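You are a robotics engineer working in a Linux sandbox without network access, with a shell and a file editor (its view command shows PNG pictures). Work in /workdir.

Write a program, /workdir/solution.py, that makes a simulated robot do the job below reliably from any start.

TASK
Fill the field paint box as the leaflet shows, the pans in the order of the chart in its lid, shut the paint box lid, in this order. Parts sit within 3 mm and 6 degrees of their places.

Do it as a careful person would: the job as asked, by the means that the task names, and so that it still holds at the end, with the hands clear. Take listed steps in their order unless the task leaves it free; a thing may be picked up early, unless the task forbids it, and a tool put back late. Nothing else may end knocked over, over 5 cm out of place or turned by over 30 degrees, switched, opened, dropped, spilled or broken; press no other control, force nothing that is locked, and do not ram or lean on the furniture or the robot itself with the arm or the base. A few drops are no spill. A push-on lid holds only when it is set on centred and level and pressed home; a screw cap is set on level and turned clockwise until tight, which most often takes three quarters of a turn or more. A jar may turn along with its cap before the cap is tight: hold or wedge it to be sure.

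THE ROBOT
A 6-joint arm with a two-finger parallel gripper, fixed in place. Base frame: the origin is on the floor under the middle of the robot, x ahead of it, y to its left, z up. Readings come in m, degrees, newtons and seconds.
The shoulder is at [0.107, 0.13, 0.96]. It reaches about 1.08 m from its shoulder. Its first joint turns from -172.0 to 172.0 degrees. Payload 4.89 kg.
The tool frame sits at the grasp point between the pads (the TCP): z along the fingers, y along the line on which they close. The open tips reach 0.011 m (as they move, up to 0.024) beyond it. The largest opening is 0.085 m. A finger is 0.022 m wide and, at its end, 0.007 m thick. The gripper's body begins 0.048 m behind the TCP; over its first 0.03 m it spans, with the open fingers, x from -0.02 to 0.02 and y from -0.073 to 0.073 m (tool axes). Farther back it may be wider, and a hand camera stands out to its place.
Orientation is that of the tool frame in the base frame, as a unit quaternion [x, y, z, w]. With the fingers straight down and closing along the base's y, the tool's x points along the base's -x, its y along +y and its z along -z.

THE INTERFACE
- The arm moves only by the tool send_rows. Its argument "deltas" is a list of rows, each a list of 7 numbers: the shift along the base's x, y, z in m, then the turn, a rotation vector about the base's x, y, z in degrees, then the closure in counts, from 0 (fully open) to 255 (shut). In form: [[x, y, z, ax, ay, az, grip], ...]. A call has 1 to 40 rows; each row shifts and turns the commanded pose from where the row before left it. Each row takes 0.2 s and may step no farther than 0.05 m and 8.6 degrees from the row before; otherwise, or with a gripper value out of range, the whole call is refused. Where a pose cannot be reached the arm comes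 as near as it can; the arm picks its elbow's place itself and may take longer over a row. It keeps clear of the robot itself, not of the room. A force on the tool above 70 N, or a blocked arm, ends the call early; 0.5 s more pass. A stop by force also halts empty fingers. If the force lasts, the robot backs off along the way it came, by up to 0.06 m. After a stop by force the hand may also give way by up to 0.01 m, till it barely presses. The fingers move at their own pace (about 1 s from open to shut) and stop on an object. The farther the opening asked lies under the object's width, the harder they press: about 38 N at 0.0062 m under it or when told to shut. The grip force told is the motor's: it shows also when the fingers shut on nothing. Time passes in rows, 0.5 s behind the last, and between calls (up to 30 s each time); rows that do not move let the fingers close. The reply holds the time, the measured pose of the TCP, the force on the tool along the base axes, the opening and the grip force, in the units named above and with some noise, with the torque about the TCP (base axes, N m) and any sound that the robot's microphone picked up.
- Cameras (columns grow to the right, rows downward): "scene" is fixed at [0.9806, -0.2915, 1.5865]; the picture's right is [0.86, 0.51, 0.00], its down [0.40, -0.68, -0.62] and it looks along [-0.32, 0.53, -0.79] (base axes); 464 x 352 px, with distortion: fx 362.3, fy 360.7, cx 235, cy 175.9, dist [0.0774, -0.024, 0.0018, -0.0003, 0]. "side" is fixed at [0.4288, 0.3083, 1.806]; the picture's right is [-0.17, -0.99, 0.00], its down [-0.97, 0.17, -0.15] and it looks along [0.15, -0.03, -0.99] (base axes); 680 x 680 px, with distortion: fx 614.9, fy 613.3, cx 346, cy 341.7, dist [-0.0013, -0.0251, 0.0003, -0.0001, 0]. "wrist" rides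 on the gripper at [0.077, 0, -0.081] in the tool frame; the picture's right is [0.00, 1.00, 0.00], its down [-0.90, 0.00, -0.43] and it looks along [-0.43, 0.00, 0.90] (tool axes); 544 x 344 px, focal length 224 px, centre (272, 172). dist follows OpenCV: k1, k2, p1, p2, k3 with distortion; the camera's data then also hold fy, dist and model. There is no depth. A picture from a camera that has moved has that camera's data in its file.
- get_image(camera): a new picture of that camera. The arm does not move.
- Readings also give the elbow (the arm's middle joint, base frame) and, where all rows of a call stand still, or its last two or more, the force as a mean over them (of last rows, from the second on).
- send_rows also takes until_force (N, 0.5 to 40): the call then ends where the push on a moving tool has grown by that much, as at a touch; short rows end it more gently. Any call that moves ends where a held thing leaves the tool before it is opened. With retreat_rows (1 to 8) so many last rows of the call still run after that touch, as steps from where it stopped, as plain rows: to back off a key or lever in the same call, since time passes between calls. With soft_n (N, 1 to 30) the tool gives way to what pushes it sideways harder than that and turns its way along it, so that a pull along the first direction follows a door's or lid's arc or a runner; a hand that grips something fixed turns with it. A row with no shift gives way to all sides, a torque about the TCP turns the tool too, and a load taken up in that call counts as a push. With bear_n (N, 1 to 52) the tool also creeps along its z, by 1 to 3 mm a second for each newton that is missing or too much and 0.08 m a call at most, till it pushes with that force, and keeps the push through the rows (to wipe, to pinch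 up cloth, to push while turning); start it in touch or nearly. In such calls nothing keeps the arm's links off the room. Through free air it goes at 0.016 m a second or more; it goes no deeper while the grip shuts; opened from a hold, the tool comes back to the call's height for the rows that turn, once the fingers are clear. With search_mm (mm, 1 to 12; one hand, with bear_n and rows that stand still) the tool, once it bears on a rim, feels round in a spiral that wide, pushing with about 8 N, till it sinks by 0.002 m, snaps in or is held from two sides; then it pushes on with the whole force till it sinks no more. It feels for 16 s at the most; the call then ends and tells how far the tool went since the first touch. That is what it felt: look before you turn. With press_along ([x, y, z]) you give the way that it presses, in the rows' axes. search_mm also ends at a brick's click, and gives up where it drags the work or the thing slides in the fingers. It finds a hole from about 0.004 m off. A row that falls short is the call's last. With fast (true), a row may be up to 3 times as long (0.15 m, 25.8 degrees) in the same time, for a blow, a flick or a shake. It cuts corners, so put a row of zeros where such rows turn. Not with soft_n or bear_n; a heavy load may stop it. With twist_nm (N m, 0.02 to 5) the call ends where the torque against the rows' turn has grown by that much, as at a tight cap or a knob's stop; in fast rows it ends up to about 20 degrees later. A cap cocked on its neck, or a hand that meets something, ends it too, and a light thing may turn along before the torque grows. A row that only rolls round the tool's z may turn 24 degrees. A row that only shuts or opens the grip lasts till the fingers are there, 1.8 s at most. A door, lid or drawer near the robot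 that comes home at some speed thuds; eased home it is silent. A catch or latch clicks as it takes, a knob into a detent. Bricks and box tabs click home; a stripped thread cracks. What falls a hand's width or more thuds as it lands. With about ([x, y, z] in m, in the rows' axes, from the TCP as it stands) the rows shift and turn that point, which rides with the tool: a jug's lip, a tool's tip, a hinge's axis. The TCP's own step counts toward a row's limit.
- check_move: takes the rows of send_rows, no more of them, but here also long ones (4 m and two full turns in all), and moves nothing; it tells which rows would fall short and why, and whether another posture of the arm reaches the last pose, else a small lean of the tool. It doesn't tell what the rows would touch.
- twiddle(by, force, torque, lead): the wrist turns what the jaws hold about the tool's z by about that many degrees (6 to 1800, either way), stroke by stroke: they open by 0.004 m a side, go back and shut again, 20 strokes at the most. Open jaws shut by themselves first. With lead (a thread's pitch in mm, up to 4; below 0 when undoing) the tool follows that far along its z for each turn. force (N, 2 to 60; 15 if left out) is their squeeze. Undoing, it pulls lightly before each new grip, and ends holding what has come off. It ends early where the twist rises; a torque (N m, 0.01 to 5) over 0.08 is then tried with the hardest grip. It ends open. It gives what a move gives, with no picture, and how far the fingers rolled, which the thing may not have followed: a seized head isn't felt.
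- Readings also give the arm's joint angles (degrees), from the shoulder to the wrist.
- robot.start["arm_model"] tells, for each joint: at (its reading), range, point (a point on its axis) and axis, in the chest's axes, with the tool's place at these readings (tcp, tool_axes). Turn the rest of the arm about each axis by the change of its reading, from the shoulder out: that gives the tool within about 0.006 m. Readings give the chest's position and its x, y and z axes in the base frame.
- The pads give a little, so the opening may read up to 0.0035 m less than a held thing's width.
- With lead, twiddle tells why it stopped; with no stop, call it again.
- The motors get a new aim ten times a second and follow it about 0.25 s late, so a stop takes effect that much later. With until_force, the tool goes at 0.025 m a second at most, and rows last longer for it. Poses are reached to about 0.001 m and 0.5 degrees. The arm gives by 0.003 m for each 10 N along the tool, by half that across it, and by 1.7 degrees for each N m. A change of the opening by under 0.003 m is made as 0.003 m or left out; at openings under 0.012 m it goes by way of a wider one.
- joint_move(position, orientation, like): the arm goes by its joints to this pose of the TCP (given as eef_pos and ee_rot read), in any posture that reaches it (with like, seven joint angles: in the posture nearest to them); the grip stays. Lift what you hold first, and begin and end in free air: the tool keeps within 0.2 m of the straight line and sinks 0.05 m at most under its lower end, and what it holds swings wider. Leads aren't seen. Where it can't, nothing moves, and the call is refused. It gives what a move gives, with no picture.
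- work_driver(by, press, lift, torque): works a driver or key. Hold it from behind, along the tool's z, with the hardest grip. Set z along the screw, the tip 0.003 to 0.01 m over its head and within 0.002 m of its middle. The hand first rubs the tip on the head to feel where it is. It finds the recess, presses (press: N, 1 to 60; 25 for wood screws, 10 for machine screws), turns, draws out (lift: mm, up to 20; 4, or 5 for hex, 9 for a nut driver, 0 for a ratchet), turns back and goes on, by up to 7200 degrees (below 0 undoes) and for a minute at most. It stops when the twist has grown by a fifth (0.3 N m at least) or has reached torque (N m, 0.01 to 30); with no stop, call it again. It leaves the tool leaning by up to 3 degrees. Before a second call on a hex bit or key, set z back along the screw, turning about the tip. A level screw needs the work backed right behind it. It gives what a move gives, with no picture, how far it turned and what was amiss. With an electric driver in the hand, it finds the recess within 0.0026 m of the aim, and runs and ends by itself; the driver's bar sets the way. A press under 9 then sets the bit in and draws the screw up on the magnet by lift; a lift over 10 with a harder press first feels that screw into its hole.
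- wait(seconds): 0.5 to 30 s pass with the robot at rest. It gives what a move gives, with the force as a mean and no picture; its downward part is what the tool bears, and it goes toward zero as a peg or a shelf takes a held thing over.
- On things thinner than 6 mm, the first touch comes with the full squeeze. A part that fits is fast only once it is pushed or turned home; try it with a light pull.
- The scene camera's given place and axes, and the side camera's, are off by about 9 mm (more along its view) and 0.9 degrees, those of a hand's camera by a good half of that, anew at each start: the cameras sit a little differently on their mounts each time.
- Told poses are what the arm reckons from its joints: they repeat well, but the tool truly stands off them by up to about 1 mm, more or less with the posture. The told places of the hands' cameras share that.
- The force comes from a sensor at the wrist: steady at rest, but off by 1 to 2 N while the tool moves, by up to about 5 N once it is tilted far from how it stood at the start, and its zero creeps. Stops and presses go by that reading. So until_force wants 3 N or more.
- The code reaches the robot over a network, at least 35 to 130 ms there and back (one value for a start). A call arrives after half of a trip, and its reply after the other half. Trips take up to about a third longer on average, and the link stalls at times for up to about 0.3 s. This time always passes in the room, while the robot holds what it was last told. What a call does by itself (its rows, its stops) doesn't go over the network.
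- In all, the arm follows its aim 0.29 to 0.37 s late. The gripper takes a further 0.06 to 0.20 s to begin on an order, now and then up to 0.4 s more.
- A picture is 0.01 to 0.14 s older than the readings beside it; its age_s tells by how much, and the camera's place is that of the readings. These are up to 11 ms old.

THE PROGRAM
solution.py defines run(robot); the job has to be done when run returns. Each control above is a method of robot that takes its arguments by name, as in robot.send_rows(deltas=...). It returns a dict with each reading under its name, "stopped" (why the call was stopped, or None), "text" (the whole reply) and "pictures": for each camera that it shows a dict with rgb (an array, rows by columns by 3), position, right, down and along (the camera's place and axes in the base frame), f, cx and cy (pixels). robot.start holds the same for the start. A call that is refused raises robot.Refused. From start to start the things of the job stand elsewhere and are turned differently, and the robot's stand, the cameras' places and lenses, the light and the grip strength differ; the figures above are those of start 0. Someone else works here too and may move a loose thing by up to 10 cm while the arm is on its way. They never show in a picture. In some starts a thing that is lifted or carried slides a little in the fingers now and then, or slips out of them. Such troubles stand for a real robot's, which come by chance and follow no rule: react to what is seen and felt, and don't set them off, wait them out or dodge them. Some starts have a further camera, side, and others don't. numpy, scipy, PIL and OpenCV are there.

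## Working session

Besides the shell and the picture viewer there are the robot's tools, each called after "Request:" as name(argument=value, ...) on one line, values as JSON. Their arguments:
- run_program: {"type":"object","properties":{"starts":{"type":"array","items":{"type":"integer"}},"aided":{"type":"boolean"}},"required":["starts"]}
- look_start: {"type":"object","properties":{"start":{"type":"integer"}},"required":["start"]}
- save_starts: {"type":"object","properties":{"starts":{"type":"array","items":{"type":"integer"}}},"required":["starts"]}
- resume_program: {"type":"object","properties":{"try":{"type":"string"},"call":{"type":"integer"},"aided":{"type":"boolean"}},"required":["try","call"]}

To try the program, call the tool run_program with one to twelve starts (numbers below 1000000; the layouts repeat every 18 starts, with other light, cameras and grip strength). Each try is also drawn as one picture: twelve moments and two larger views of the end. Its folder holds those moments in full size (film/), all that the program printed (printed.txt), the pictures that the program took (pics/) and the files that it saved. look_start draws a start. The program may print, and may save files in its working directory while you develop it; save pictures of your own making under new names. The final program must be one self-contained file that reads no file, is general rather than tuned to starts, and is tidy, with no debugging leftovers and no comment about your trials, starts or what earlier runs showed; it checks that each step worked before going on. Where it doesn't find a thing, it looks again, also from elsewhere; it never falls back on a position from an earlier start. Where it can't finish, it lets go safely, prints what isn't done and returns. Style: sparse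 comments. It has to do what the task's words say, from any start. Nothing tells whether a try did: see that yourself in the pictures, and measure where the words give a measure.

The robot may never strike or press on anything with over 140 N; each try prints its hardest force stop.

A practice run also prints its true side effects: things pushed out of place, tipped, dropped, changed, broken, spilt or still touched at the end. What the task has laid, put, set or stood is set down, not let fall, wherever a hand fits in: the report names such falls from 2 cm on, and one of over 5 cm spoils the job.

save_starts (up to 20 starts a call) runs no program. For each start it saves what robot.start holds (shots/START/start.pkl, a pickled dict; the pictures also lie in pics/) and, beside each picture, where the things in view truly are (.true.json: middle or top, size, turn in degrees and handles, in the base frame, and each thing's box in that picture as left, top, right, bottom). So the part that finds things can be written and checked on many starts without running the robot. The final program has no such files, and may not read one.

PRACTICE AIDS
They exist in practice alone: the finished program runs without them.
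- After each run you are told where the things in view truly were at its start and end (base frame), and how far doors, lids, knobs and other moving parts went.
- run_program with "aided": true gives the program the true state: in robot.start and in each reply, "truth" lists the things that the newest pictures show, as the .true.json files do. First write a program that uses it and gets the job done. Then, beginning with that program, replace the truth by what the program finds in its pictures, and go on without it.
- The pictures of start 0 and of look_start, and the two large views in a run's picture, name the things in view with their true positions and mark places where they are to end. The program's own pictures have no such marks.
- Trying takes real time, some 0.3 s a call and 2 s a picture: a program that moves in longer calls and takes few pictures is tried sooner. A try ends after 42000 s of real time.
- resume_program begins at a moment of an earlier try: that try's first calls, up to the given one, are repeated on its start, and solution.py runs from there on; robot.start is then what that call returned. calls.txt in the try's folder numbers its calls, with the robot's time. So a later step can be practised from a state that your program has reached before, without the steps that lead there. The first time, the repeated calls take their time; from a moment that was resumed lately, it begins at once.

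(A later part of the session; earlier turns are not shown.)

```bash
cd /workdir && cat src/p5_arm.py src/p6_plan.py
```

```text
# ---------------------------------------------------------------- the arm

DOWN = frame((0, 0, 0), -X, Y, -Z)
ROLL_LIMIT, TOUCH = 169.0, 6.0


def tool_pose(position, yaw, pitch=0.0):
    """Fingers down, the camera looking along yaw; pitch lifts the fingers that way."""
    return shift(*position) @ turn(Z, yaw) @ turn(Y, -pitch) @ DOWN


def lean(T):
    return between(T[:3, 2], -Z)


def reading_pose(reply):
    return frame(1000 * np.asarray(reply["eef_pos"]), *Rotation.from_quat(reply["ee_rot"]).as_matrix().T)


class Kinematics:
    """The arm's links, for its elbow-up posture."""

    def __init__(self, start):
        model = start["arm_model"]
        chest = frame(1000 * np.asarray(start["chest position"]), *start["chest axes"])
        points, tcp = apply(chest, 1000 * np.array(model["point"])), apply(chest, 1000 * np.array(model["tcp"]))
        across, pointing = chest[:3, :3] @ model["axis"][1], chest[:3, :3] @ model["tool_axes"][2]
        self.hand = (tcp - points[5]) @ pointing
        wrist = tcp - self.hand * pointing
        self.shoulder = np.r_[points[0, :2], points[1, 2]]
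        self.aside = (wrist - self.shoulder) @ across
        chain = np.diff([points[1], points[3], points[4], wrist], axis=0)
        self.upper, self.fore, self.neck = norm(np.cross(chain, across), axis=1)

    def solve(self, poses):
        """For tool poses: how far the arm is stretched, its swivel, the hand's roll, points in the links."""
        x, z = poses[:, :3, 0], poses[:, :3, 2]
        wrist = poses[:, :3, 3] - self.hand * z
        d = wrist - self.shoulder
        swivel = np.arctan2(d[:, 1], d[:, 0]) - np.arcsin(np.minimum(self.aside / norm(d[:, :2], axis=1), 1))
        across = np.column_stack([-np.sin(swivel), np.cos(swivel), 0 * swivel])
        neck = unit(np.cross(z, across))
        knuckle = wrist - self.neck * neck
        span = knuckle - self.aside * across - self.shoulder
        length = norm(span, axis=1, keepdims=True)
        ahead = (length ** 2 + self.upper ** 2 - self.fore ** 2) / (2 * length)
        rise = np.sqrt(np.maximum(self.upper ** 2 - ahead ** 2, 0))
        elbow = self.shoulder + (ahead * span + rise * np.cross(span, across)) / length
        links = [wrist, knuckle, knuckle - 0.5 * self.aside * across]
        links += [self.shoulder + span + k * (elbow - self.shoulder - span) for k in (0, 0.2, 0.4)]
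        roll = np.arctan2((np.cross(x, neck) * z).sum(1), -(x * neck).sum(1))
        return length[:, 0] / (self.upper + self.fore), np.degrees(swivel), np.degrees(roll), np.stack(links, 1)


class Arm:
    """Moves the tool through poses in the work frame, and takes its pictures."""

    def __init__(self, robot):
        self.robot, self.kinematics = robot, Kinematics(robot.start)
        self.read(robot.start)
        self.aim, self.landings, self.opening = self.at, 1, WIDEST
        self.nominal = inv(self.at) @ told_pose(robot.start["pictures"]["wrist"])
        self.rig = Rig(self.nominal)

    def read(self, reply):
        self.at, self.gap = reading_pose(reply), 1000 * reply["finger_gap"]
        self.force = np.array(reply.get("mean force", reply["contact_force"]), float)
        self.squeeze = reply["finger_force"]
        self.stopped, self.heard = reply["stopped"], str(reply.get("heard", ""))

    @property
    def pose(self):
        return inv(self.rig.work) @ self.at

    def look(self):
        picture = self.robot.get_image(camera="wrist")["pictures"]["wrist"]
        tool = told_pose(picture) @ inv(self.nominal)
        tool[:3, 3] = self.at[:3, 3]
        return View(picture, self.rig, tool, self.gap)

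    def solve(self, poses):
        stretch, swivel, roll, links = self.kinematics.solve(self.rig.work @ np.reshape(poses, (-1, 4, 4)))
        return stretch, swivel, roll, apply(inv(self.rig.work), links)

    def reaches(self, poses, limit=0.993):
        stretch, _, roll, _ = self.solve(poses)
        return (stretch < limit) & (stretch > 0.24) & (abs(roll) < ROLL_LIMIT)

    def glide(self, waypoints, stride=40.0, degrees=8.0):
        """Poses through the waypoints, in steps, rolling the way that the wrist allows."""
        poses = []
        _, swivel, roll, _ = self.solve(waypoints)
        tips = [swing(-Z, T[:3, 2]) for T in waypoints]
        yaws = [bearing(-(inv(tip) @ T)[:3, 0]) for tip, T in zip(tips, waypoints)]
        for i, (a, b) in enumerate(zip(waypoints, waypoints[1:])):
            expected = wrap(swivel[i + 1] - swivel[i]) - (roll[i + 1] - roll[i])
            spin = expected + wrap(yaws[i + 1] - yaws[i] - expected)
            first, last = rotvec(tips[i]), rotvec(tips[i + 1])
            count = max(norm(b[:3, 3] - a[:3, 3]) / stride, 1.1 * np.hypot(spin, norm(last - first)) / degrees)
            for k in np.linspace(0, 1, max(1, int(np.ceil(count))) + 1)[1:]:
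                poses.append(shift(*a[:3, 3] + k * (b[:3, 3] - a[:3, 3])) @ turn(first + k * (last - first))
                             @ turn(Z, yaws[i] + k * spin) @ DOWN)
        return np.array(poses)

    def send(self, poses, **options):
        """Run through the poses, a row each. Tells whether the last one was reached."""
        closure = int(np.clip(round(255 * (1 - self.opening / WIDEST)), 0, 255))
        goals = list(self.rig.work @ np.array(poses))
        for i in range(0, len(goals), 40):
            rows = []
            for T in goals[i:i + 40]:
                step = np.r_[(T[:3, 3] - self.aim[:3, 3]) / 1000, rotvec(T @ inv(self.aim))]
                rows.append([*map(float, step.round(6)), closure])
                self.aim = T
            self.read(self.robot.send_rows(deltas=rows, **options))
            miss = np.r_[self.at[:3, 3] - self.aim[:3, 3], rotvec(self.at @ inv(self.aim))]
            if self.stopped or norm(miss[:3]) > 4 or norm(miss[3:]) > 2:
                self.aim, self.landings = self.at, 1
                return False
        # The robot's own aim is not told; landings in free air scatter round it.
        if norm(self.force) < 4.5:
            self.landings += 1
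            miss *= max(0.15, 1 / self.landings)
            self.aim = shift(*self.aim[:3, 3] + miss[:3]) @ turn(miss[3:]) @ attitude(self.aim)
        return True

    @property
    def aimed(self):
        return inv(self.rig.work) @ self.aim

    def move(self, *waypoints, stride=40.0, rest=2, **options):
        poses, start = [], self.aimed
        for T in waypoints:
            poses += [*self.glide([start, T], stride), T]
            start = T
        return self.send(poses + [start] * (rest - 1), **options)

    def settle(self, T, within=0.4):
        """Land on T more closely than a single move does, stopping at a touch."""
        arrived = self.move(T, stride=4, until_force=TOUCH)
        for k in range(5):
            if not arrived or norm((inv(T) @ self.pose)[:2, 3]) < within:
                break
            arrived = self.move(T @ turn(Z, 137 * k) @ shift(1.5, 0, -1) @ turn(Z, -137 * k), T, until_force=TOUCH)
        return arrived

    def grip(self, opening):
        self.opening = float(np.clip(opening, 0, WIDEST))
        closure = int(round(255 * (1 - self.opening / WIDEST)))
        self.read(self.robot.send_rows(deltas=[[0, 0, 0, 0, 0, 0, closure]] * 3))
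        if self.stopped:
            self.aim, self.landings = self.at, 1


# ---------------------------------------------------------------- planning

CARRY_HEIGHT = 30.0
SIDE, NEAR, BEHIND = 225.0, -30.0, 215.0
DETOURS = [[], [(0, -60)]] + [[(s * SIDE, y) for y in ys] for s in (-1, 1)
                              for ys in ([NEAR], [BEHIND], [NEAR, BEHIND], [BEHIND, NEAR])]


class Planner:
    """Checks poses and routes against the blocks that obstacles() gives."""

    def __init__(self, arm, obstacles):
        self.arm, self.obstacles = arm, obstacles

    def room(self, poses, gap, load=(), skip=(), fingers=1.0, body=4.0):
        """For each pose, the least gap to an obstacle beyond the given margins."""
        poses, obstacles = np.reshape(poses, (-1, 4, 4)), self.obstacles(skip)
        links = self.arm.solve(poses)[3]
        gaps = [clearance(poses, [*finger_blocks(gap), *load], obstacles) - fingers,
                clearance(poses, HAND_BODY, obstacles) - body]
        gaps += [b.distance(links).min(1) - 72 for b in obstacles if b.half.max() > 60]
        return np.min(gaps, 0)

    def hover(self, T, height, gap, load=()):
        """T, raised until the fingers and their load are at that height or above."""
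        return shift(z=max(0.0, height - lowest(moved([*finger_blocks(gap), *load], T)))) @ T

    def routes(self, start, goal, gap, load):
        for height, detour in itertools.product((CARRY_HEIGHT, 38, 60, 100, 175, 240), DETOURS):
            a, b = self.hover(start, height, gap, load), self.hover(goal, height, gap, load)
            places = np.array([a[:3, 3], *[(x, y, max(a[2, 3], b[2, 3])) for x, y in detour], b[:3, 3]])
            legs = norm(np.diff(places, axis=0), axis=1)
            cost = legs.sum() + (8 if load else 1) * (a[2, 3] - start[2, 3] + b[2, 3] - goal[2, 3])
            turning = self.arm.glide([a, b])
            shares = np.cumsum(legs)[:-1] / max(legs.sum(), 1)
            for extra, parts in enumerate([shares, 0 * shares, 0 * shares + 1][:3 if detour else 1]):
                vias = [frame(p, *turning[min(int(k * len(turning)), len(turning) - 1), :3, :3].T) if k
                        else frame(p, *a[:3, :3].T) for p, k in zip(places[1:-1], parts)]
                yield cost + 20 * extra, [start, a, *[self.hover(v, height, gap, load) for v in vias], b, goal]
            if detour:
                vias = [frame(p, *a[:3, :3].T) for p in places[1:-1]]
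                vias += [frame(p, *b[:3, :3].T) for p in places[-2:-1]]
                yield cost + 80, [start, a, *[self.hover(v, height, gap, load) for v in vias], b, goal]

    def within_reach(self, T):
        """T, drawn towards the robot as far as needed."""
        inwards = unit((apply(inv(self.arm.rig.work), self.arm.kinematics.shoulder) - T[:3, 3]) * (1, 1, 0))
        tries = np.array([shift(*d * inwards) @ T for d in range(0, 300, 10)])
        return tries[np.argmax(self.arm.solve(tries)[0] < 0.99)]

    def route(self, start, goal, gap, load=(), skip=()):
        """Waypoints from start to goal, or None."""
        margin = min(7.0, self.room([start, goal], gap, load, skip, 0, 0).min() - 0.5)
        hand = gap, load, skip, margin
        way = self.plain_route(start, goal, *hand)
        if way is None:
            out, into = self.escape(start, *hand), self.escape(goal, *hand)
            if out and into and len(out + into) > 2:
                way = self.plain_route(out[-1], into[-1], *hand)
                return way and out[1:] + way + into[-2::-1]
        return way

    def plain_route(self, start, goal, gap, load, skip, margin):
        for _, way in sorted(self.routes(start, goal, gap, load), key=lambda r: r[0]):
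            way = [start, *map(self.within_reach, way[1:-1]), goal]
            way = [b for a, b in zip(way, way[1:-1]) if not np.allclose(a, b) and not np.allclose(b, goal)] + [goal]
            if all(self.passes(self.arm.glide([start, *way], *step), gap, load, skip, margin)
                   for step in ((50, 30), (8, 4))):
                return way
        return None

    def escape(self, T, gap, load, skip, margin):
        """Waypoints from T, behind the lid or far out, to the open part of the mat; or None."""
        def remoteness(P):
            aside = max(0, BOX_X + 90 - abs(P[0, 3]))
            return aside + 0.5 * (P[1, 3] if aside < 30 else max(P[1, 3], 260))

        if T[1, 3] < BOX_Y:
            return [T]
        tip, steps = T @ shift(z=tip_reach(gap)), np.vstack([np.eye(6, dtype=int), -np.eye(6, dtype=int)])
        queue, ways = [(0.0, (0,) * 6)], {(0,) * 6: [T]}
        while queue and len(ways) < 9000:
            node = heapq.heappop(queue)[1]
            way = ways[node]
            if way[-1][1, 3] < BOX_Y:
                return self.straightened(way, gap, load, skip, margin)
            nodes = [n for n in map(tuple, node + steps) if n not in ways and 0 <= n[2] < 4]
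            if nodes:
                poses = np.array([shift(*tip[:3, 3]) @ twist(np.multiply(n, (8, 8, 6, 4, 4, 5))) @ attitude(tip)
                                  @ shift(z=-tip_reach(gap)) for n in nodes])
                rooms = np.where(self.arm.reaches(poses, 0.996), self.room(poses, gap, load, skip, 0, 0), -9)
                for n, P, room in zip(nodes, poses, rooms):
                    ways[n] = way + [P]
                    if room > margin + 0.3:
                        heapq.heappush(queue, (remoteness(P) - 2 * min(room, 10) + 0.3 * len(way), n))
        return None

    def straightened(self, way, gap, load, skip, margin):
        kept = [0]
        while kept[-1] < len(way) - 1:
            i = kept[-1]
            room = min(7.0, self.room(way[i:], gap, load, skip, 0, 0).min())
            kept.append(next((j for j in range(len(way) - 1, i + 1, -1) if self.passes(
                self.arm.glide([way[i], way[j]], 6, 3), gap, load, skip, max(margin, room - 0.5))), i + 1))
        return [way[i] for i in kept]

    def passes(self, poses, gap, load, skip, margin):
        stretch, _, roll, _ = self.arm.solve(poses)
        return (stretch.max() < 0.997 and abs(roll).max() < ROLL_LIMIT + 4
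                and self.room(poses, gap, load, skip, margin, margin).min() > 0)

    def travel(self, goal, opening=None, load=(), skip=(), gap=None):
        """Go to goal round the obstacles. Tells whether there was a way."""
        arm = self.arm
        opening = arm.opening if opening is None else opening
        way = self.route(arm.aimed, goal, max(arm.gap, opening) if gap is None else gap, load, skip)
        if way is None:
            return False
        arm.opening = opening
        if not arm.move(*way, stride=25.0 if load else 40.0):
            raise Trouble(f"a move was cut short ({arm.stopped})")
        return True

    def viewpoints(self, target, distance, gap, screens, wish):
        """Tool poses that show the target in the middle of the picture, best first.

        wish rates the directions from the target to the camera, lower being better.
        """
        arm, poses, costs = self.arm, [], []
        roll_now = arm.solve(arm.aimed)[2][0]
        for yaw, pitch, far in itertools.product(range(0, 360, 15), (-20, -10, 0, 12, 24, 36), (1, 1.25, 1.6)):
            T = tool_pose((0, 0, 0), yaw, pitch)
            camera = T @ arm.rig.mount
            poses.append(shift(*target - far * distance * camera[:3, 2] - camera[:3, 3]) @ T)
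            costs.append(0.7 * abs(pitch) + 90 * (far - 1) + wish(-camera[:3, 2]))
        poses = np.array(poses)
        costs = np.array(costs) + 0.08 * abs(arm.solve(poses)[2] - roll_now)
        order = [i for i in np.argsort(costs) if arm.reaches(poses[i], 0.985)[0]]
        for i in order:
            eye = (poses[i] @ arm.rig.mount)[:3, 3]
            if not any(b.hides(target + 18 * RING, eye).any() for b in screens):
                if self.room(poses[i], gap, fingers=10, body=10)[0] > 0:
                    yield poses[i]
```

```bash
cd /workdir && cat src/p7_bench.py
```

```text
# ---------------------------------------------------------------- the work place

MAT_THICK, LEAFLET_LEAN = 11.0, 31.0
HIGH, USUAL_HEIGHT = 1100.0, 760.0
SURVEY = [(0, -90), (-200, -40), (-340, -60), (-310, 150), (-70, 200), (70, 200), (310, 150), (340, -60), (200, -40)]
SEARCH = [(0, 0), (-170, -120), (-400, -120), (-400, 60), (-380, 230), (-200, 220), (-80, 150), (0, 130), (80, 150),
          (200, 220), (380, 230), (400, 60), (400, -120), (170, -120), (190, 60), (-190, 60)]


def leaflet_block(T, xs):
    return Block.span(xs, (0, 40), (0, 310)).moved(T @ shift(z=-MAT_THICK) @ turn(X, -LEAFLET_LEAN))


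class Bench:
    """What is known of the work place, and the looking that keeps it up to date."""

    def __init__(self, arm):
        self.arm, self.plan = arm, Planner(arm, self.obstacles)
        self.box, self.lid_angle, self.chart = np.eye(4), LID_OPEN, None
        self.things, self.last_seen = [], {}
        # Until they have been seen, the mat and the leaflet are taken to be larger and nearer.
        self.mat = Block.span((-500, 500), (-250, 250), (-MAT_THICK, 0))
        self.leaflet = leaflet_block(shift(y=255), (-350, 350))
        self.fixtures = [Block.span((sx * (BOX_X - 20), sx * (BOX_X + 7)), (sy * BOX_Y, sy * (BOX_Y + 7)), (0, 9))
                         for sx in (-1, 1) for sy in (-1, 1)]
        self.fixtures += [Block.span((sx * BOX_X, sx * (BOX_X + 7)), (sy * (BOX_Y - 20), sy * BOX_Y), (0, 9))
                          for sx in (-1, 1) for sy in (-1, 1)]

    @property
    def lid(self):
        return self.box @ lid_pose(self.lid_angle)

    def screens(self):
        return [*moved(LID.blocks, self.lid), self.leaflet]

    def obstacles(self, skip=()):
        blocks = [Block.span((-900, 900), (-900, 900), (-200, -MAT_THICK)), self.mat, *self.fixtures, *self.screens()]
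        blocks += moved(BOX.blocks, self.box)
        return blocks + [b for t in self.things if t not in skip and not t.held for b in t.blocks()]

    def levels(self, point):
        """The heights of what a thing there may be lying on."""
        if max(abs(point[:2]) - (BOX_X, BOX_Y)) < 0:
            return [BOX_FLOOR, BOX_FLOOR + PLATE, BOX_FLOOR + CELL_TOP, BOX_TOP]
        beyond = max(abs(point[:2] - self.mat.T[:2, 3]) - self.mat.half[:2])
        return [0.0] * bool(beyond < 18) + [-MAT_THICK] * bool(beyond > -10)

    def get(self, kind, colour=None):
        return next((t for t in self.things if type(t) is kind and t.colour == colour), None)

    def seat(self, thing):
        """Where the thing belongs."""
        if type(thing) is Pan:
            return self.get(Holder).T @ shift(*CELLS[thing.colour], PLATE + thing.rise)
        return self.box @ thing.place

    def track(self, view, slack=(3, 3, 0.7, 0.05, 0.05, 2)):
        """Bring the poses of the box and of the holder in it up to date."""
        holder, camera = self.get(Holder), inv(view.pose)
        hiding = [b.grown(2.0 * (t is not holder)) for t in self.things if t.stowed or t.held for b in t.blocks()]
        for start in (self.box, np.eye(4)):
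            items = [(view, BOX, moved(hiding, inv(start))), (view, LID, moved(hiding, inv(self.lid)))]
            x, found = align(lambda x: [camera @ start @ twist(x) @ T for T in (np.eye(4), lid_pose(self.lid_angle))],
                             items, slack)
            log("track box", x, share(found[:1]), share(found[1:]), [len(f) for f in found])
            if share(found, 40) > 0.5:
                self.box = start @ twist(x)
                break
        if holder and holder.stowed:
            hiding = [b.grown(2.0) for t in self.things if t is not holder and (t.stowed or t.held) for b in t.blocks()]
            start = holder.T
            items = [(view, HOLDER, moved(hiding + moved(BOX.blocks, self.box), inv(start)))]
            x, found = align(lambda x: [camera @ start @ twist(x)], items, slack, (3, 2, 2))
            log("track holder", x, share(found), len(found[0]))
            if share(found, 40) > 0.5:
                holder.T = start @ twist(x)

    def look_at(self, target, distance, wish):
        """A view of the target, or None. wish rates the directions to the camera, lower being better."""
        target = np.array(target, float)
        opening = 45.0 if abs(target[0]) < 150 and target[1] > BOX_Y else WIDEST
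        for pose in itertools.islice(self.plan.viewpoints(target, distance, opening, self.screens(), wish), 6):
            if self.plan.travel(pose, opening):
                return self.arm.look()
        return None

    def survey(self, targets, distance, wish=lambda d: 0.8 * between(d, Z)):
        views = [self.look_at((x, y, 0), distance, wish) for x, y in targets]
        return [v for v in views if v is not None]

    def find_box(self):
        """Look from high up, first to where the scene camera points."""
        arm = self.arm
        scene = told_pose(arm.robot.start["pictures"]["scene"])
        aim = scene[:3, 3] + scene[:3, 2] * (USUAL_HEIGHT - scene[2, 3]) / scene[2, 2] - arm.kinematics.shoulder
        for aside, farther in itertools.product((0, 15, -15, 40, -40, 70, -70), (20, 150, -120)):
            yaw = bearing(aim) + aside
            out = np.clip(norm(aim[:2]) + farther, 350, 800) * turn(Z, yaw)[:2, 0]
            arm.move(shift(z=max(0, HIGH - arm.aimed[2, 3])) @ arm.aimed,
                     tool_pose((*arm.kinematics.shoulder[:2] + out, HIGH), yaw))
            view = arm.look()
            box = spot_box(view)
            if box is not None:
                arm.rig.work = box
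                return view
        raise Trouble("the paint box was not found")

    def measure_box(self):
        arm, views = self.arm, [self.find_box()]
        for yaw, pitch, distance in ((90, 25, 250), (45, 10, 270), (5, -8, 270), (90, -15, 270), (135, 10, 270),
                                     (175, -8, 270), (90, 5, 230)):
            T = tool_pose((0, 0, 0), yaw, pitch)
            camera = T @ arm.rig.mount
            T = shift(*np.array([0, 70, 50]) - distance * camera[:3, 2] - camera[:3, 3]) @ T
            if self.plan.travel(self.plan.within_reach(T)):
                views.append(arm.look())
        self.lid_angle = calibrate(arm.rig, views)
        self.chart = read_chart(views, self.lid)
        return views

    def measure_ground(self, views):
        """The mat and the leaflet are where the wood of the table ends."""
        def wood(z):
            tops = [v.from_above(z, moved(LID.blocks, self.lid))["yellow"] for v in views]
            return np.fmax.reduce([np.where(t > 145, np.nan, t) for t in tops])

        xs, ys, top = GRID[0, :, 0], GRID[:, 0, 1], wood(0)
        sides = []
        for ticks, band in ((xs, top[abs(ys) < 110]), (ys, top[:, abs(abs(xs) - 220) < 70].T)):
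            bare = ndimage.uniform_filter1d(np.float32((band > 114).sum(0) > 0.6 * np.isfinite(band).sum(0)), 5) > 0.5
            sides.append([min(ticks[bare & (s * ticks > 100)], key=abs, default=s * 500) for s in (-1, 1)])
        self.mat = Block.span(*sides, (-MAT_THICK, 0))

        paper = ndimage.binary_opening((wood(-MAT_THICK) < 114) & (ys > sides[1][1] + 15)[:, None], np.ones((25, 9)))
        columns = np.flatnonzero(paper.any(0) & (abs(xs) < 400))
        if len(columns) > 150:
            foot = np.column_stack([xs[columns], ys[paper[:, columns].argmax(0)]])
            lines = [flat(*a, 0, bearing(b - a)) for a, b in zip(foot[::8], foot[100::8])]
            offsets = [apply(inv(T), np.pad(foot, ((0, 0), (0, 1)))) for T in lines]
            T, offset = max(zip(lines, offsets), key=lambda line: (abs(line[1][:, 1]) < 4).sum())
            along = offset[abs(offset[:, 1]) < 4, 0]
            self.leaflet = leaflet_block(T @ shift(y=-4), (min(along.min(), along.max() - 420) - 10,
                                                           max(along.max(), along.min() + 420) + 10))

    def take_stock(self):
        views = self.measure_box()[:1] + self.survey(SURVEY, 280)
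        self.measure_ground(views)
        self.observe(views[1:])
        for thing in self.things:
            T = flat(*thing.at[:2], 0, bearing(thing.T[:3, 0]))
            if type(thing) is Holder:
                self.fixtures.append(Block.span((-90, 90), (-48, 48), (0, max(1, thing.at[2] - 0.5))).moved(T))
            if type(thing) is Brush:
                self.fixtures += [Block.span((s * 29, s * 39), (-13, 13), (0, 13)).moved(T) for s in (-1, 1)]

    def plausible(self, thing):
        """Rules out look-alikes: the holder's cells, and what lies far from the mat."""
        holder = self.get(Holder)
        if holder and holder.stowed and type(thing) in (Pan, Cup):
            ray = thing.at - thing.eye
            behind = apply(inv(holder.T), thing.at + ray * (holder.at[2] + CELL_TOP - thing.at[2]) / ray[2])
            if max(abs(behind[:2]) - HOLDER_HALF) < 0:
                return thing.seen > 1 and thing.fit > 0.8 and thing.lowest > holder.at[2] + PLATE - 2
        return self.mat.distance(thing.at) < 140 and apply(inv(self.leaflet.T), thing.at)[1] < 0

    def gone(self, thing, views):
        """Whether views that take in its place fail to show it."""
        screens = self.screens()
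        views = [v for v in views if norm(v.eye - thing.at) < 330
                 and v.sees(thing.at + 1.1 * thing.half.max() * RING, screens).all()]
        return bool(views) and copy.copy(thing).refine(views, screens).fit < thing.sure - 0.2

    def observe(self, views, kinds=KINDS):
        """Bring the list of loose things up to date with these views."""
        screens = self.screens()
        for kind in kinds:
            own = [t for t in self.things if type(t) is kind]
            stowed = [t for t in own if t.stowed]
            if stowed and kind is not Pan:
                continue
            masked = [b for t in self.things if type(t) not in (kind, Pan) and not (t.stowed and type(t) is Holder)
                      for b in t.blocks()]
            found = find(kind, views, screens, self.levels, masked, stowed, self.plausible)
            for thing in found if kind is Pan else ():
                if thing.tone is not None:
                    misfit = norm(self.chart - thing.tone, axis=1)
                    thing.colour = int(misfit.argmin()) if misfit.min() < 0.8 else -1
            kept = [t for t in own if not t.stowed and all(norm(t.at - f.at) > 16 for f in found)
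                    and not self.gone(t, views)]
            things = list(stowed)
            for thing in sorted(found + kept, key=lambda t: -t.merit - 0.1 * (t in found and t.seen > 1)):
                unnamed = kind is Pan and thing.colour is None
                if thing.colour != -1 and (unnamed or all(t.colour != thing.colour for t in things)):
                    things.append(thing)
                    self.last_seen[kind, thing.colour] = thing.at
            spare = [t for t in things if kind is Pan and t.colour is None]
            spare = spare[len(CELLS) - len(things) + len(spare):]
            self.things = [t for t in self.things if type(t) is not kind] + [t for t in things if t not in spare]

    def candidate(self, kind, colour):
        """The thing asked for, or else a pan whose paint does not show."""
        unnamed = [t for t in self.things if type(t) is kind and t.colour is None]
        return self.get(kind, colour) or max(unnamed, key=lambda t: t.merit, default=None)

    def search(self, kind, colour):
        """Look round where it was last, then everywhere, then from closer by and aslant."""
        x, y, _ = self.last_seen.get((kind, colour), np.zeros(3))
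        rounds = [([(x, y), (x + 70, y), (x - 70, y)], 230)]
        rounds += [(SURVEY[i:i + 3], 260) for i in range(0, len(SURVEY), 3)]
        rounds += [(SEARCH[i:i + 2], 200, lambda d: abs(between(d, Z) - 30)) for i in range(0, len(SEARCH), 2)]
        for targets in rounds:
            self.observe(self.survey(*targets))
            if self.candidate(kind, colour):
                return
        raise Trouble(f"the {kind.name} was not found")

    def inspect(self, kind, colour):
        """Two close views from different sides. Gives the thing, if it is still there, and the views."""
        if not self.candidate(kind, colour):
            self.search(kind, colour)
        thing = self.candidate(kind, colour)
        distance, views = max(150, 2.4 * thing.half.max()), []
        for _ in range(2):
            earlier = [unit(v.eye - thing.at) for v in views]
            views += filter(None, [self.look_at(thing.at, distance, lambda d: thing.view_cost(d, earlier))])
        self.things.remove(thing)
        self.observe(views)
        near = [t for t in self.things if type(t) is kind and not t.stowed and norm(t.at - thing.at) < 30]
        return min(near, key=lambda t: norm(t.at - thing.at), default=None), views
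```

```bash
cd /workdir && cat src/p8_hand.py src/p9_job.py
```

```text
# ---------------------------------------------------------------- picking up and setting down

STEEPEST, RELEASE, HOVER = 66.0, 3.6, 15.0
STAGES = [(s * x, y) for s in (-1, 1) for x in range(170, 291, 30) for y in range(-100, 51, 30)]
NUDGES = [(0, 0), (-0.8, 0), (0.8, 0), (0, -0.8), (0, 0.8), (-1.6, 0), (1.6, 0)]
SKEWS = (0, 15, -15, 30, -30)
SLIDING, IN_FINGERS = (3, 3, 0.05, 0.02, 0.02, 4), (0.3, 2, 2, 4, 1, 1)

Pick = collections.namedtuple("Pick", "T up rise opening cost")
Transfer = collections.namedtuple("Transfer", "grip pick stage")


class Hand:
    """Plans and makes the transfer of one thing, to its seat or to a stage for a new grip."""

    def __init__(self, bench):
        self.bench, self.arm, self.plan = bench, bench.arm, bench.plan
        self.hold = self.bias = self.taken_at = self.way_back = self.width = self.widths = None
        self.blocked = []

    def effort(self, T):
        stretch, _, roll, _ = self.arm.solve(T)
        return 0.1 * lean(T) + 400 * max(0, stretch[0] - 0.975) + 0.2 * max(0, abs(roll[0]) - 150)

    def way_in(self, thing, T, width):
        """How the fingers can get round the thing to pose T, and away with it; or None."""
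        plan, skip = self.plan, [thing]
        if lean(T) > STEEPEST or not self.arm.reaches(T)[0] or plan.room(T, width, skip=skip, fingers=0.5)[0] < 0:
            return None
        load = moved(thing.blocks(), inv(T))
        lift = plan.hover(T, CARRY_HEIGHT, width, load)[2, 3] - T[2, 3]
        upright = unit(Z - T[2, 1] * T[:3, 1])
        for up, extra in itertools.product([upright] + [-T[:3, 2]] * bool(between(upright, -T[:3, 2]) > 5), (16, 10, 6)):
            rise = max(lift, 20) / up[2]
            path = np.array([shift(*d * up) @ T for d in np.linspace(0, rise, 6)])
            if self.arm.reaches(path, 0.996).all():
                room = plan.room(path, width + extra, skip=skip, fingers=0.5).min()
                if room > 0 and plan.room(path[2:], width, load, skip, -0.5).min() > 0:
                    return Pick(T, up, rise, width + extra, self.effort(T) - 0.4 * extra - 2 * min(room, 3))
        return None

    def way_out(self, thing, goal, hold, width, drops, margin=0.3):
        """The cost of letting go over the goal, and the lowest tool pose for it; or None."""
        for drop in drops:
            T = shift(z=drop) @ goal @ inv(hold)
            path = np.array([shift(z=z) @ T for z in (0, 5, 10, 20, 30)])
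            if lean(T) > STEEPEST or not self.arm.reaches(path).all():
                return None
            room = min(self.plan.room(path, gap, skip=[thing], fingers=margin, body=2).min()
                       for gap in (width, width + RELEASE))
            if room > 0:
                return self.effort(T) + 2 * drop - 3 * min(room, 2), T
        return None

    def has_routes(self, thing, grip, pick, goal):
        above, load = shift(*pick.rise * pick.up) @ pick.T, moved(thing.solids, inv(grip.T))
        over = self.plan.hover(shift(z=HOVER + thing.drops[-1]) @ goal @ grip.T, 21, grip.width, load)
        return (self.plan.route(above, over, grip.width, load, [thing]) is not None
                and self.plan.route(self.arm.aimed, above, pick.opening) is not None)

    def to_seat(self, thing):
        seat, options = self.bench.seat(thing), []
        for grip in thing.grips():
            out = self.way_out(thing, seat, inv(grip.T), grip.width, thing.drops)
            if out:
                cost = grip.cost + out[0] + 0.02 * norm((out[1] @ self.arm.rig.mount)[:2, 3])
                options += [(cost + 0.3 * lean(thing.T @ A @ grip.T), grip, A) for A in thing.alike]
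        roll_now, found = self.arm.solve(self.arm.aimed)[2][0], []
        for cost, grip, A in sorted(options, key=lambda o: o[0]):
            pick = self.way_in(thing, thing.T @ A @ grip.T, grip.width) if len(found) < 24 else None
            if pick:
                rolls = self.arm.solve([pick.T, seat @ grip.T])[2]
                cost += pick.cost + 0.01 * (abs(rolls[0] - roll_now) + abs(rolls[1] - rolls[0]))
                found.append((cost, grip, pick))
        return next((Transfer(grip, pick, None) for _, grip, pick in sorted(found, key=lambda f: f[0])[:5]
                     if self.has_routes(thing, grip, pick, seat)), None)

    def stages(self, thing):
        """Free spots on the mat, best first."""
        others = [b for b in self.bench.obstacles([thing]) if b.corners()[:, 2].max() > 1]
        spots = np.array([(x, y, 5.0) for x, y in STAGES])
        free = np.min([b.distance(spots) for b in others], 0) - norm(thing.half[:2])
        costs = 0.03 * norm(spots - thing.at, axis=1) - np.minimum(free, 45)
        costs += sum(60 * (norm(spots[:, :2] - spot, axis=1) < 45) for spot in self.blocked)
        costs += 600 * np.maximum(0, self.arm.solve([tool_pose(p + 40 * Z, 0) for p in spots])[0] - 0.93)
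        return [spots[i, :2] for i in np.argsort(costs) if free[i] > 6][:6]

    def stage_for(self, thing, resting, spots, hold, width, origin):
        """Where, and turned which way, the thing can be set down in that resting pose; or None."""
        def cost(S):
            return self.effort(S @ inv(hold)) + 0.03 * norm(rotvec(S @ inv(origin @ hold)))

        stages = (S for spot in spots for S in sorted((flat(*spot, 0, a) @ resting for a in range(0, 360, 30)), key=cost))
        return next((S for S in stages if self.way_out(thing, S, hold, width, Thing.drops) and self.handy(thing, S)), None)

    def to_stage(self, thing):
        """A transfer to a free spot on the mat, from where the thing is nearer to being stowed."""
        spots, loose, upwards = self.stages(thing), thing.loose_grips(), thing.lying()[0][2, :3]
        for resting, skew in itertools.product(thing.restings(), SKEWS):
            if skew and (between(resting[2, :3], upwards) > 1 or not thing.skews):
                continue
            grips = [Grip(turn(upwards, skew) @ g.T, g.width, g.cost) for g in loose]
            options = [(g.cost + 0.006 * (lean(thing.T @ g.T) ** 2 + lean(resting @ g.T) ** 2), g) for g in grips
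                       if max(lean(thing.T @ g.T), lean(resting @ g.T)) < STEEPEST]
            tries = 0
            for _, grip in sorted(options, key=lambda o: o[0]):
                if skew:
                    grip = grip._replace(width=2 * thing.half @ abs(grip.T[:3, 1]))
                hand = moved(finger_blocks(grip.width) + HAND_BODY, resting @ grip.T)
                pick = tries < 4 and lowest(hand) > -1 and self.way_in(thing, thing.T @ grip.T, grip.width)
                if pick:
                    tries += 1
                    stage = self.stage_for(thing, resting, spots, inv(grip.T), grip.width, pick.T)
                    if stage is not None and self.has_routes(thing, grip, pick, stage):
                        return Transfer(grip, pick, stage)
        return None

    def handy(self, thing, stage):
        """Whether the next grip will have room there."""
        there = copy.copy(thing)
        there.T = stage
        if type(thing) is Pan and there.upper_face:
            return True
        poses = np.array([stage @ A @ g.T for g in thing.grips()[:2] for A in thing.alike[:12]])
        return (self.arm.reaches(poses, 0.985)
                & (self.plan.room(poses, thing.grips()[0].width + 16, skip=[thing]) > 0)).any()

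    def take(self, thing, transfer, views):
        """Check that the thing is still there, grip it and lift it."""
        arm, pick, screens = self.arm, transfer.pick, self.bench.screens()
        if not self.plan.travel(shift(*pick.rise * pick.up) @ pick.T, pick.opening):
            raise Trouble("there is no way to it")
        view, again = arm.look(), copy.copy(thing)
        if not thing.level:
            again.refine([view, *views], screens, (2, 2, 2, 2, 2, 2))
        again.refine([view], screens, SLIDING)
        log("pregrasp", again.fit, again.at - thing.at, rotvec(again.T @ inv(thing.T)))
        if again.fit < thing.sure - 0.2 or norm(again.at - thing.at) > 6:
            raise Trouble("it is not where it was")
        spin = rotvec(again.T @ inv(thing.T))[2]
        T, thing.T = shift(*again.at) @ turn(Z, spin) @ shift(*-thing.at) @ pick.T, again.T
        self.way_back = shift(*pick.rise * pick.up) @ T
        if not (arm.settle(shift(*15 * pick.up) @ T, 0.7) and arm.move(T, stride=3, until_force=TOUCH)):
            raise Trouble("the fingers met something")
        self.close_on(thing, transfer.grip.width)
        if not self.holding():
            arm.grip(pick.opening)
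            raise Trouble("the grip did not hold")
        thing.held, thing.stowed = True, False
        self.learn_hold(thing)
        self.taken_at = thing.T
        if not arm.move(self.way_back, stride=8):
            raise Trouble("it could not be lifted")
        self.way_back = None

    def close_on(self, thing, width):
        """Shut the fingers; a thing that is taken askew may turn square to them."""
        arm = self.arm
        across = thing.T[:3, :3].T @ arm.pose[:3, 1]
        square = np.eye(3)[abs(across).argmax()] * np.sign(across)
        least = min(width, 2 * thing.half @ abs(square)) if thing.skews else width
        arm.grip(least - thing.squeeze)
        log("gripped", arm.gap, arm.squeeze, arm.force, width, least)
        self.width, self.widths = width, (max(arm.opening - 1.5, 0.5 * least), width + 3)
        if thing.skews and arm.gap < least + 1.5:
            self.width, thing.T = least, thing.T @ swing(square, across)

    def holding(self):
        return self.arm.squeeze > 1.5 and self.widths[0] < self.arm.gap < self.widths[1]

    def fit_held(self, thing, view, hold, slack):
        """The thing's place in the fingers according to the view, or None."""
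        tool, other = self.arm.pose, copy.copy(thing)
        other.T = tool @ hold
        other.refine([view], moved(finger_blocks(self.arm.gap), tool), slack, (6, 3, 2, 2), flat(0, 0, 0, bearing(tool[:3, 1])))
        log("held", other.fit, (inv(tool) @ other.T - hold)[:3, 3], rotvec(inv(tool) @ other.T @ inv(hold)), self.arm.gap, self.arm.squeeze)
        return inv(tool) @ other.T if other.fit > thing.sure - 0.2 else None

    def learn_hold(self, thing):
        """Before the thing is lifted, see how it looks in the fingers; slides are judged against that."""
        view, hold = self.arm.look(), inv(self.arm.pose) @ thing.T
        self.hold = shift(y=-hold[1, 3]) @ hold
        shoved = self.fit_held(thing, view, self.hold, (0.3, 3, 0.05, 0.02, 0.02, 1))
        if shoved is not None and norm((shoved - self.hold)[:3, 3]) > 1.5:
            self.hold = shoved
        seen = self.fit_held(thing, view, self.hold, IN_FINGERS)
        self.bias = np.eye(4) if seen is None else inv(seen) @ self.hold
        thing.T = self.arm.pose @ self.hold

    def see_held(self, thing):
        """A view in which the thing's place in the fingers is checked."""
        view = self.arm.look()
        if not self.holding():
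            raise Trouble("it slipped out")
        before = self.hold @ inv(self.bias)
        seen = self.fit_held(thing, view, before, IN_FINGERS)
        if seen is not None:
            sight = unit((before - self.arm.rig.mount)[:3, 3])
            if norm(np.cross((seen - before)[:3, 3], sight)) > 0.5 or norm(rotvec(seen @ inv(before))) > 3:
                self.hold = seen @ self.bias
                log("SLID")
        thing.T = self.arm.pose @ self.hold
        return view

    def release_pose(self, thing, grip, stage):
        goal = self.bench.seat(thing) if stage is None else stage
        nominal = goal @ grip.T
        goal = min((goal @ A for A in thing.alike), key=lambda G: norm(rotvec(G @ inv(nominal @ self.hold))))
        for margin in (0.3, -0.7, -2):
            out = self.way_out(thing, goal, self.hold, self.width, thing.drops if stage is None else Thing.drops, margin)
            if out:
                log("drop", (out[1] @ self.hold)[2, 3] - goal[2, 3], margin)
                return out[1], goal
        raise Trouble("it sits badly in the fingers")

    def put(self, thing, grip, stage):
        """Carry the held thing to the stage, or else to its seat, lower it and let go."""
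        arm, load = self.arm, moved(thing.solids, self.hold)
        T, goal = self.release_pose(thing, grip, stage)
        above = self.plan.hover(shift(z=HOVER) @ T, 21, self.width, load)
        if not self.plan.travel(above, load=load, gap=self.width):
            raise Trouble("there is no way to carry it")
        for nudge in NUDGES if stage is None else NUDGES[:1]:
            view = self.see_held(thing)
            if stage is None:
                self.bench.track(view)
            T, goal = self.release_pose(thing, grip, stage)
            T, entry = shift(*nudge) @ T, thing.entry - ((T @ self.hold)[2, 3] - goal[2, 3])
            self.way_back = shift(z=HOVER) @ T
            if self.lower(T, entry) < (np.clip(entry - 1.5, 1.2, 2.2) if stage is None else 5.5):
                break
            arm.move(self.way_back, above, stride=8)
        else:
            self.blocked.append(goal[:2, 3])
            raise Trouble("it does not go down")
        arm.grip(max(arm.gap, self.width) + RELEASE + 0.6)
        thing.held, thing.T, self.way_back = False, goal, None
        arm.move(shift(z=30) @ T, stride=8)

    def lower(self, T, entry):
        """Go down to T, which lies entry below where the thing may catch. Gives how far above it was held up."""
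        arm = self.arm
        touched = not arm.settle(shift(z=max(entry, 0) + 2.5) @ T)
        if not touched:
            arm.move(arm.aimed, rest=4)
            free = arm.force
            touched = not arm.move(T, stride=1.2, rest=5, until_force=TOUCH) or arm.force[2] > free[2] + 2
            log("down", touched, arm.force - free, (arm.pose - T)[:3, 3], entry)
        short = arm.pose[2, 3] - T[2, 3]
        if touched:
            arm.move(shift(z=short + 0.4) @ T)
        if not self.holding():
            raise Trouble("it slipped out")
        return short * touched

    def recover(self, thing):
        """After a failed step: get clear, and set down what is still held."""
        arm = self.arm
        for _ in range(4):
            back, self.way_back = self.way_back, None
            arm.move(arm.aimed if back is None else back, stride=8)
            if not (thing.held and self.holding()):
                break
            try:
                self.see_held(thing)
                resting = shift(z=thing.lying()[1]) @ thing.lying()[0]
                stage = self.stage_for(thing, resting, self.stages(thing), self.hold, self.width, arm.pose)
                self.put(thing, Grip(inv(self.hold), self.width, 0), self.taken_at if stage is None else stage)
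            except Trouble as trouble:
                log("TROUBLE in recover", trouble)
        if thing.held and self.holding():
            self.let_go(thing)
        if thing.held:
            thing.held, thing.T = False, arm.pose @ self.hold
            thing.T[2, 3] = max(self.bench.levels(thing.at)) + thing.rise
            self.bench.last_seen[type(thing), thing.colour] = thing.at
            arm.move(self.plan.hover(arm.aimed, 45, arm.gap), stride=8, until_force=TOUCH)

    def let_go(self, thing):
        """Lower the thing onto whatever is below, and open."""
        arm = self.arm
        arm.move(shift(z=-MAT_THICK - lowest(moved(thing.solids, arm.pose @ self.hold))) @ arm.aimed,
                 stride=2, until_force=TOUCH)
        arm.grip(max(arm.gap, self.width) + RELEASE + 0.6)


# ---------------------------------------------------------------- the job

STEPS = [(Holder, None), *[(Pan, k) for k in range(len(CELLS))], (Cup, None), (Sponge, None), (Brush, None), (Tube, None)]
NEAR_ENOUGH, STRAIGHT_ENOUGH = 2.4, 5.0
FORK, LAST_ANGLE, HARDEST_PRESS = 34.0, 5.7, 48.0


class Job:
    def __init__(self, robot):
        self.arm = Arm(robot)
        self.bench = Bench(self.arm)
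        self.hand = Hand(self.bench)

    def sits_well(self, thing):
        distance, angle = thing.misfit(self.bench.seat(thing))
        return thing.fit > thing.sure - 0.2 and distance < NEAR_ENOUGH and angle < STRAIGHT_ENOUGH

    def verify(self, thing):
        arm, bench = self.arm, self.bench
        arm.grip(min(arm.gap + 20, 55))
        view, thing.stowed = arm.look(), True
        bench.track(view)
        thing.refine([view], bench.screens(), (3, 3, 0.1, 1, 1, 4))
        log("verify", thing.fit, thing.at - bench.seat(thing)[:3, 3], thing.misfit(bench.seat(thing)))
        thing.stowed = self.sits_well(thing)

    def advance(self, thing, views):
        """One transfer that brings the thing to its seat, or nearer to that."""
        hand, named = self.hand, type(thing) is not Pan or thing.colour is not None
        thing.stowed = named and self.sits_well(thing)
        if thing.stowed:
            return
        transfer = (named and hand.to_seat(thing)) or hand.to_stage(thing)
        if transfer is None:
            raise Trouble("it cannot be gripped")
        log("plan", lean(transfer.pick.T), transfer.grip.width, transfer.pick.opening, transfer.stage is not None and transfer.stage[:3, 3])
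        hand.take(thing, transfer, views)
        hand.put(thing, transfer.grip, transfer.stage)
        if transfer.stage is None:
            self.verify(thing)

    def stow(self, kind, colour):
        for _ in range(10):
            thing = None
            try:
                thing, views = self.bench.inspect(kind, colour)
                log("==", kind.name, colour, thing and (thing.colour, thing.at, thing.fit, thing.seen, thing.level, between(thing.T[:3, 2], Z)))
                if thing and thing.colour in (colour, None):
                    self.advance(thing, views)
                    if thing.stowed:
                        return True
            except Trouble as trouble:
                log("TROUBLE", trouble)
                if thing:
                    self.hand.recover(thing)
        return False

    def fork_pose(self, angle, yaw):
        """The open fingers astride the lid's free edge."""
        edge_middle = apply(self.bench.box @ lid_pose(angle), (0, 19 - 2 * BOX_Y, LID_DEPTH / 2))
        return (shift(*edge_middle) @ attitude(self.bench.box) @ turn(X, np.clip(80 - angle, 0, 40))
                @ tool_pose((0, 0, 0), yaw) @ shift(z=-tip_reach(FORK)))

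    def lower_lid(self):
        """Push the lid over its dead point, and let it down on the front finger."""
        arm, bench = self.arm, self.bench
        ways = [[self.fork_pose(a, yaw) for a in np.linspace(bench.lid_angle, LAST_ANGLE, 40)] for yaw in (0, 180)]
        way = min(ways, key=lambda w: abs(arm.solve(w)[2]).max())
        if not (bench.plan.travel(shift(z=40) @ way[0], FORK) and arm.move(way[0], stride=5, until_force=TOUCH)):
            raise Trouble("the lid's edge was not reached")
        if not arm.send(way, until_force=10):
            raise Trouble("the lid met something")
        arm.move(shift(y=-16) @ way[-1], stride=2)
        arm.move(shift(y=-26, z=45) @ way[-1])
        bench.lid_angle = 0.0

    def press_lid(self):
        """Press on the lid's front until its catch clicks."""
        arm = self.arm
        arm.grip(0)
        yaw = 0 if arm.pose[0, 0] < 0 else 180
        top = self.bench.box @ tool_pose((0, 12 - BOX_Y, BOX_TOP + LID_DEPTH + tip_reach(0)), yaw)
        arm.move(shift(z=30) @ top)
        arm.move(shift(z=7) @ top, stride=4, rest=4, until_force=TOUCH)
        free, clicked, depth = arm.force[2], False, arm.aimed[2, 3] - top[2, 3]
        while not clicked and arm.force[2] - free < HARDEST_PRESS and depth > -16:
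            depth -= 1.5
            arm.move(shift(z=depth) @ top, rest=4)
            clicked = "click" in arm.heard
            log("press", depth, arm.pose[2, 3] - top[2, 3], arm.force[2] - free, arm.heard)
        height = arm.pose[2, 3] - top[2, 3]
        arm.move(shift(z=120) @ top)
        if not clicked and abs(height) > 1.5:
            raise Trouble("the lid does not click shut")


def run(robot):
    job = Job(robot)
    job.bench.take_stock()
    log("stock", [(t.name[-4:], t.colour) for t in job.bench.things], job.bench.leaflet.T[:3, 3])
    missing = [(kind.name, colour) for kind, colour in STEPS if not job.stow(kind, colour)]
    if missing:
        print("Not done:", missing)
        return
    job.lower_lid()
    job.press_lid()
```

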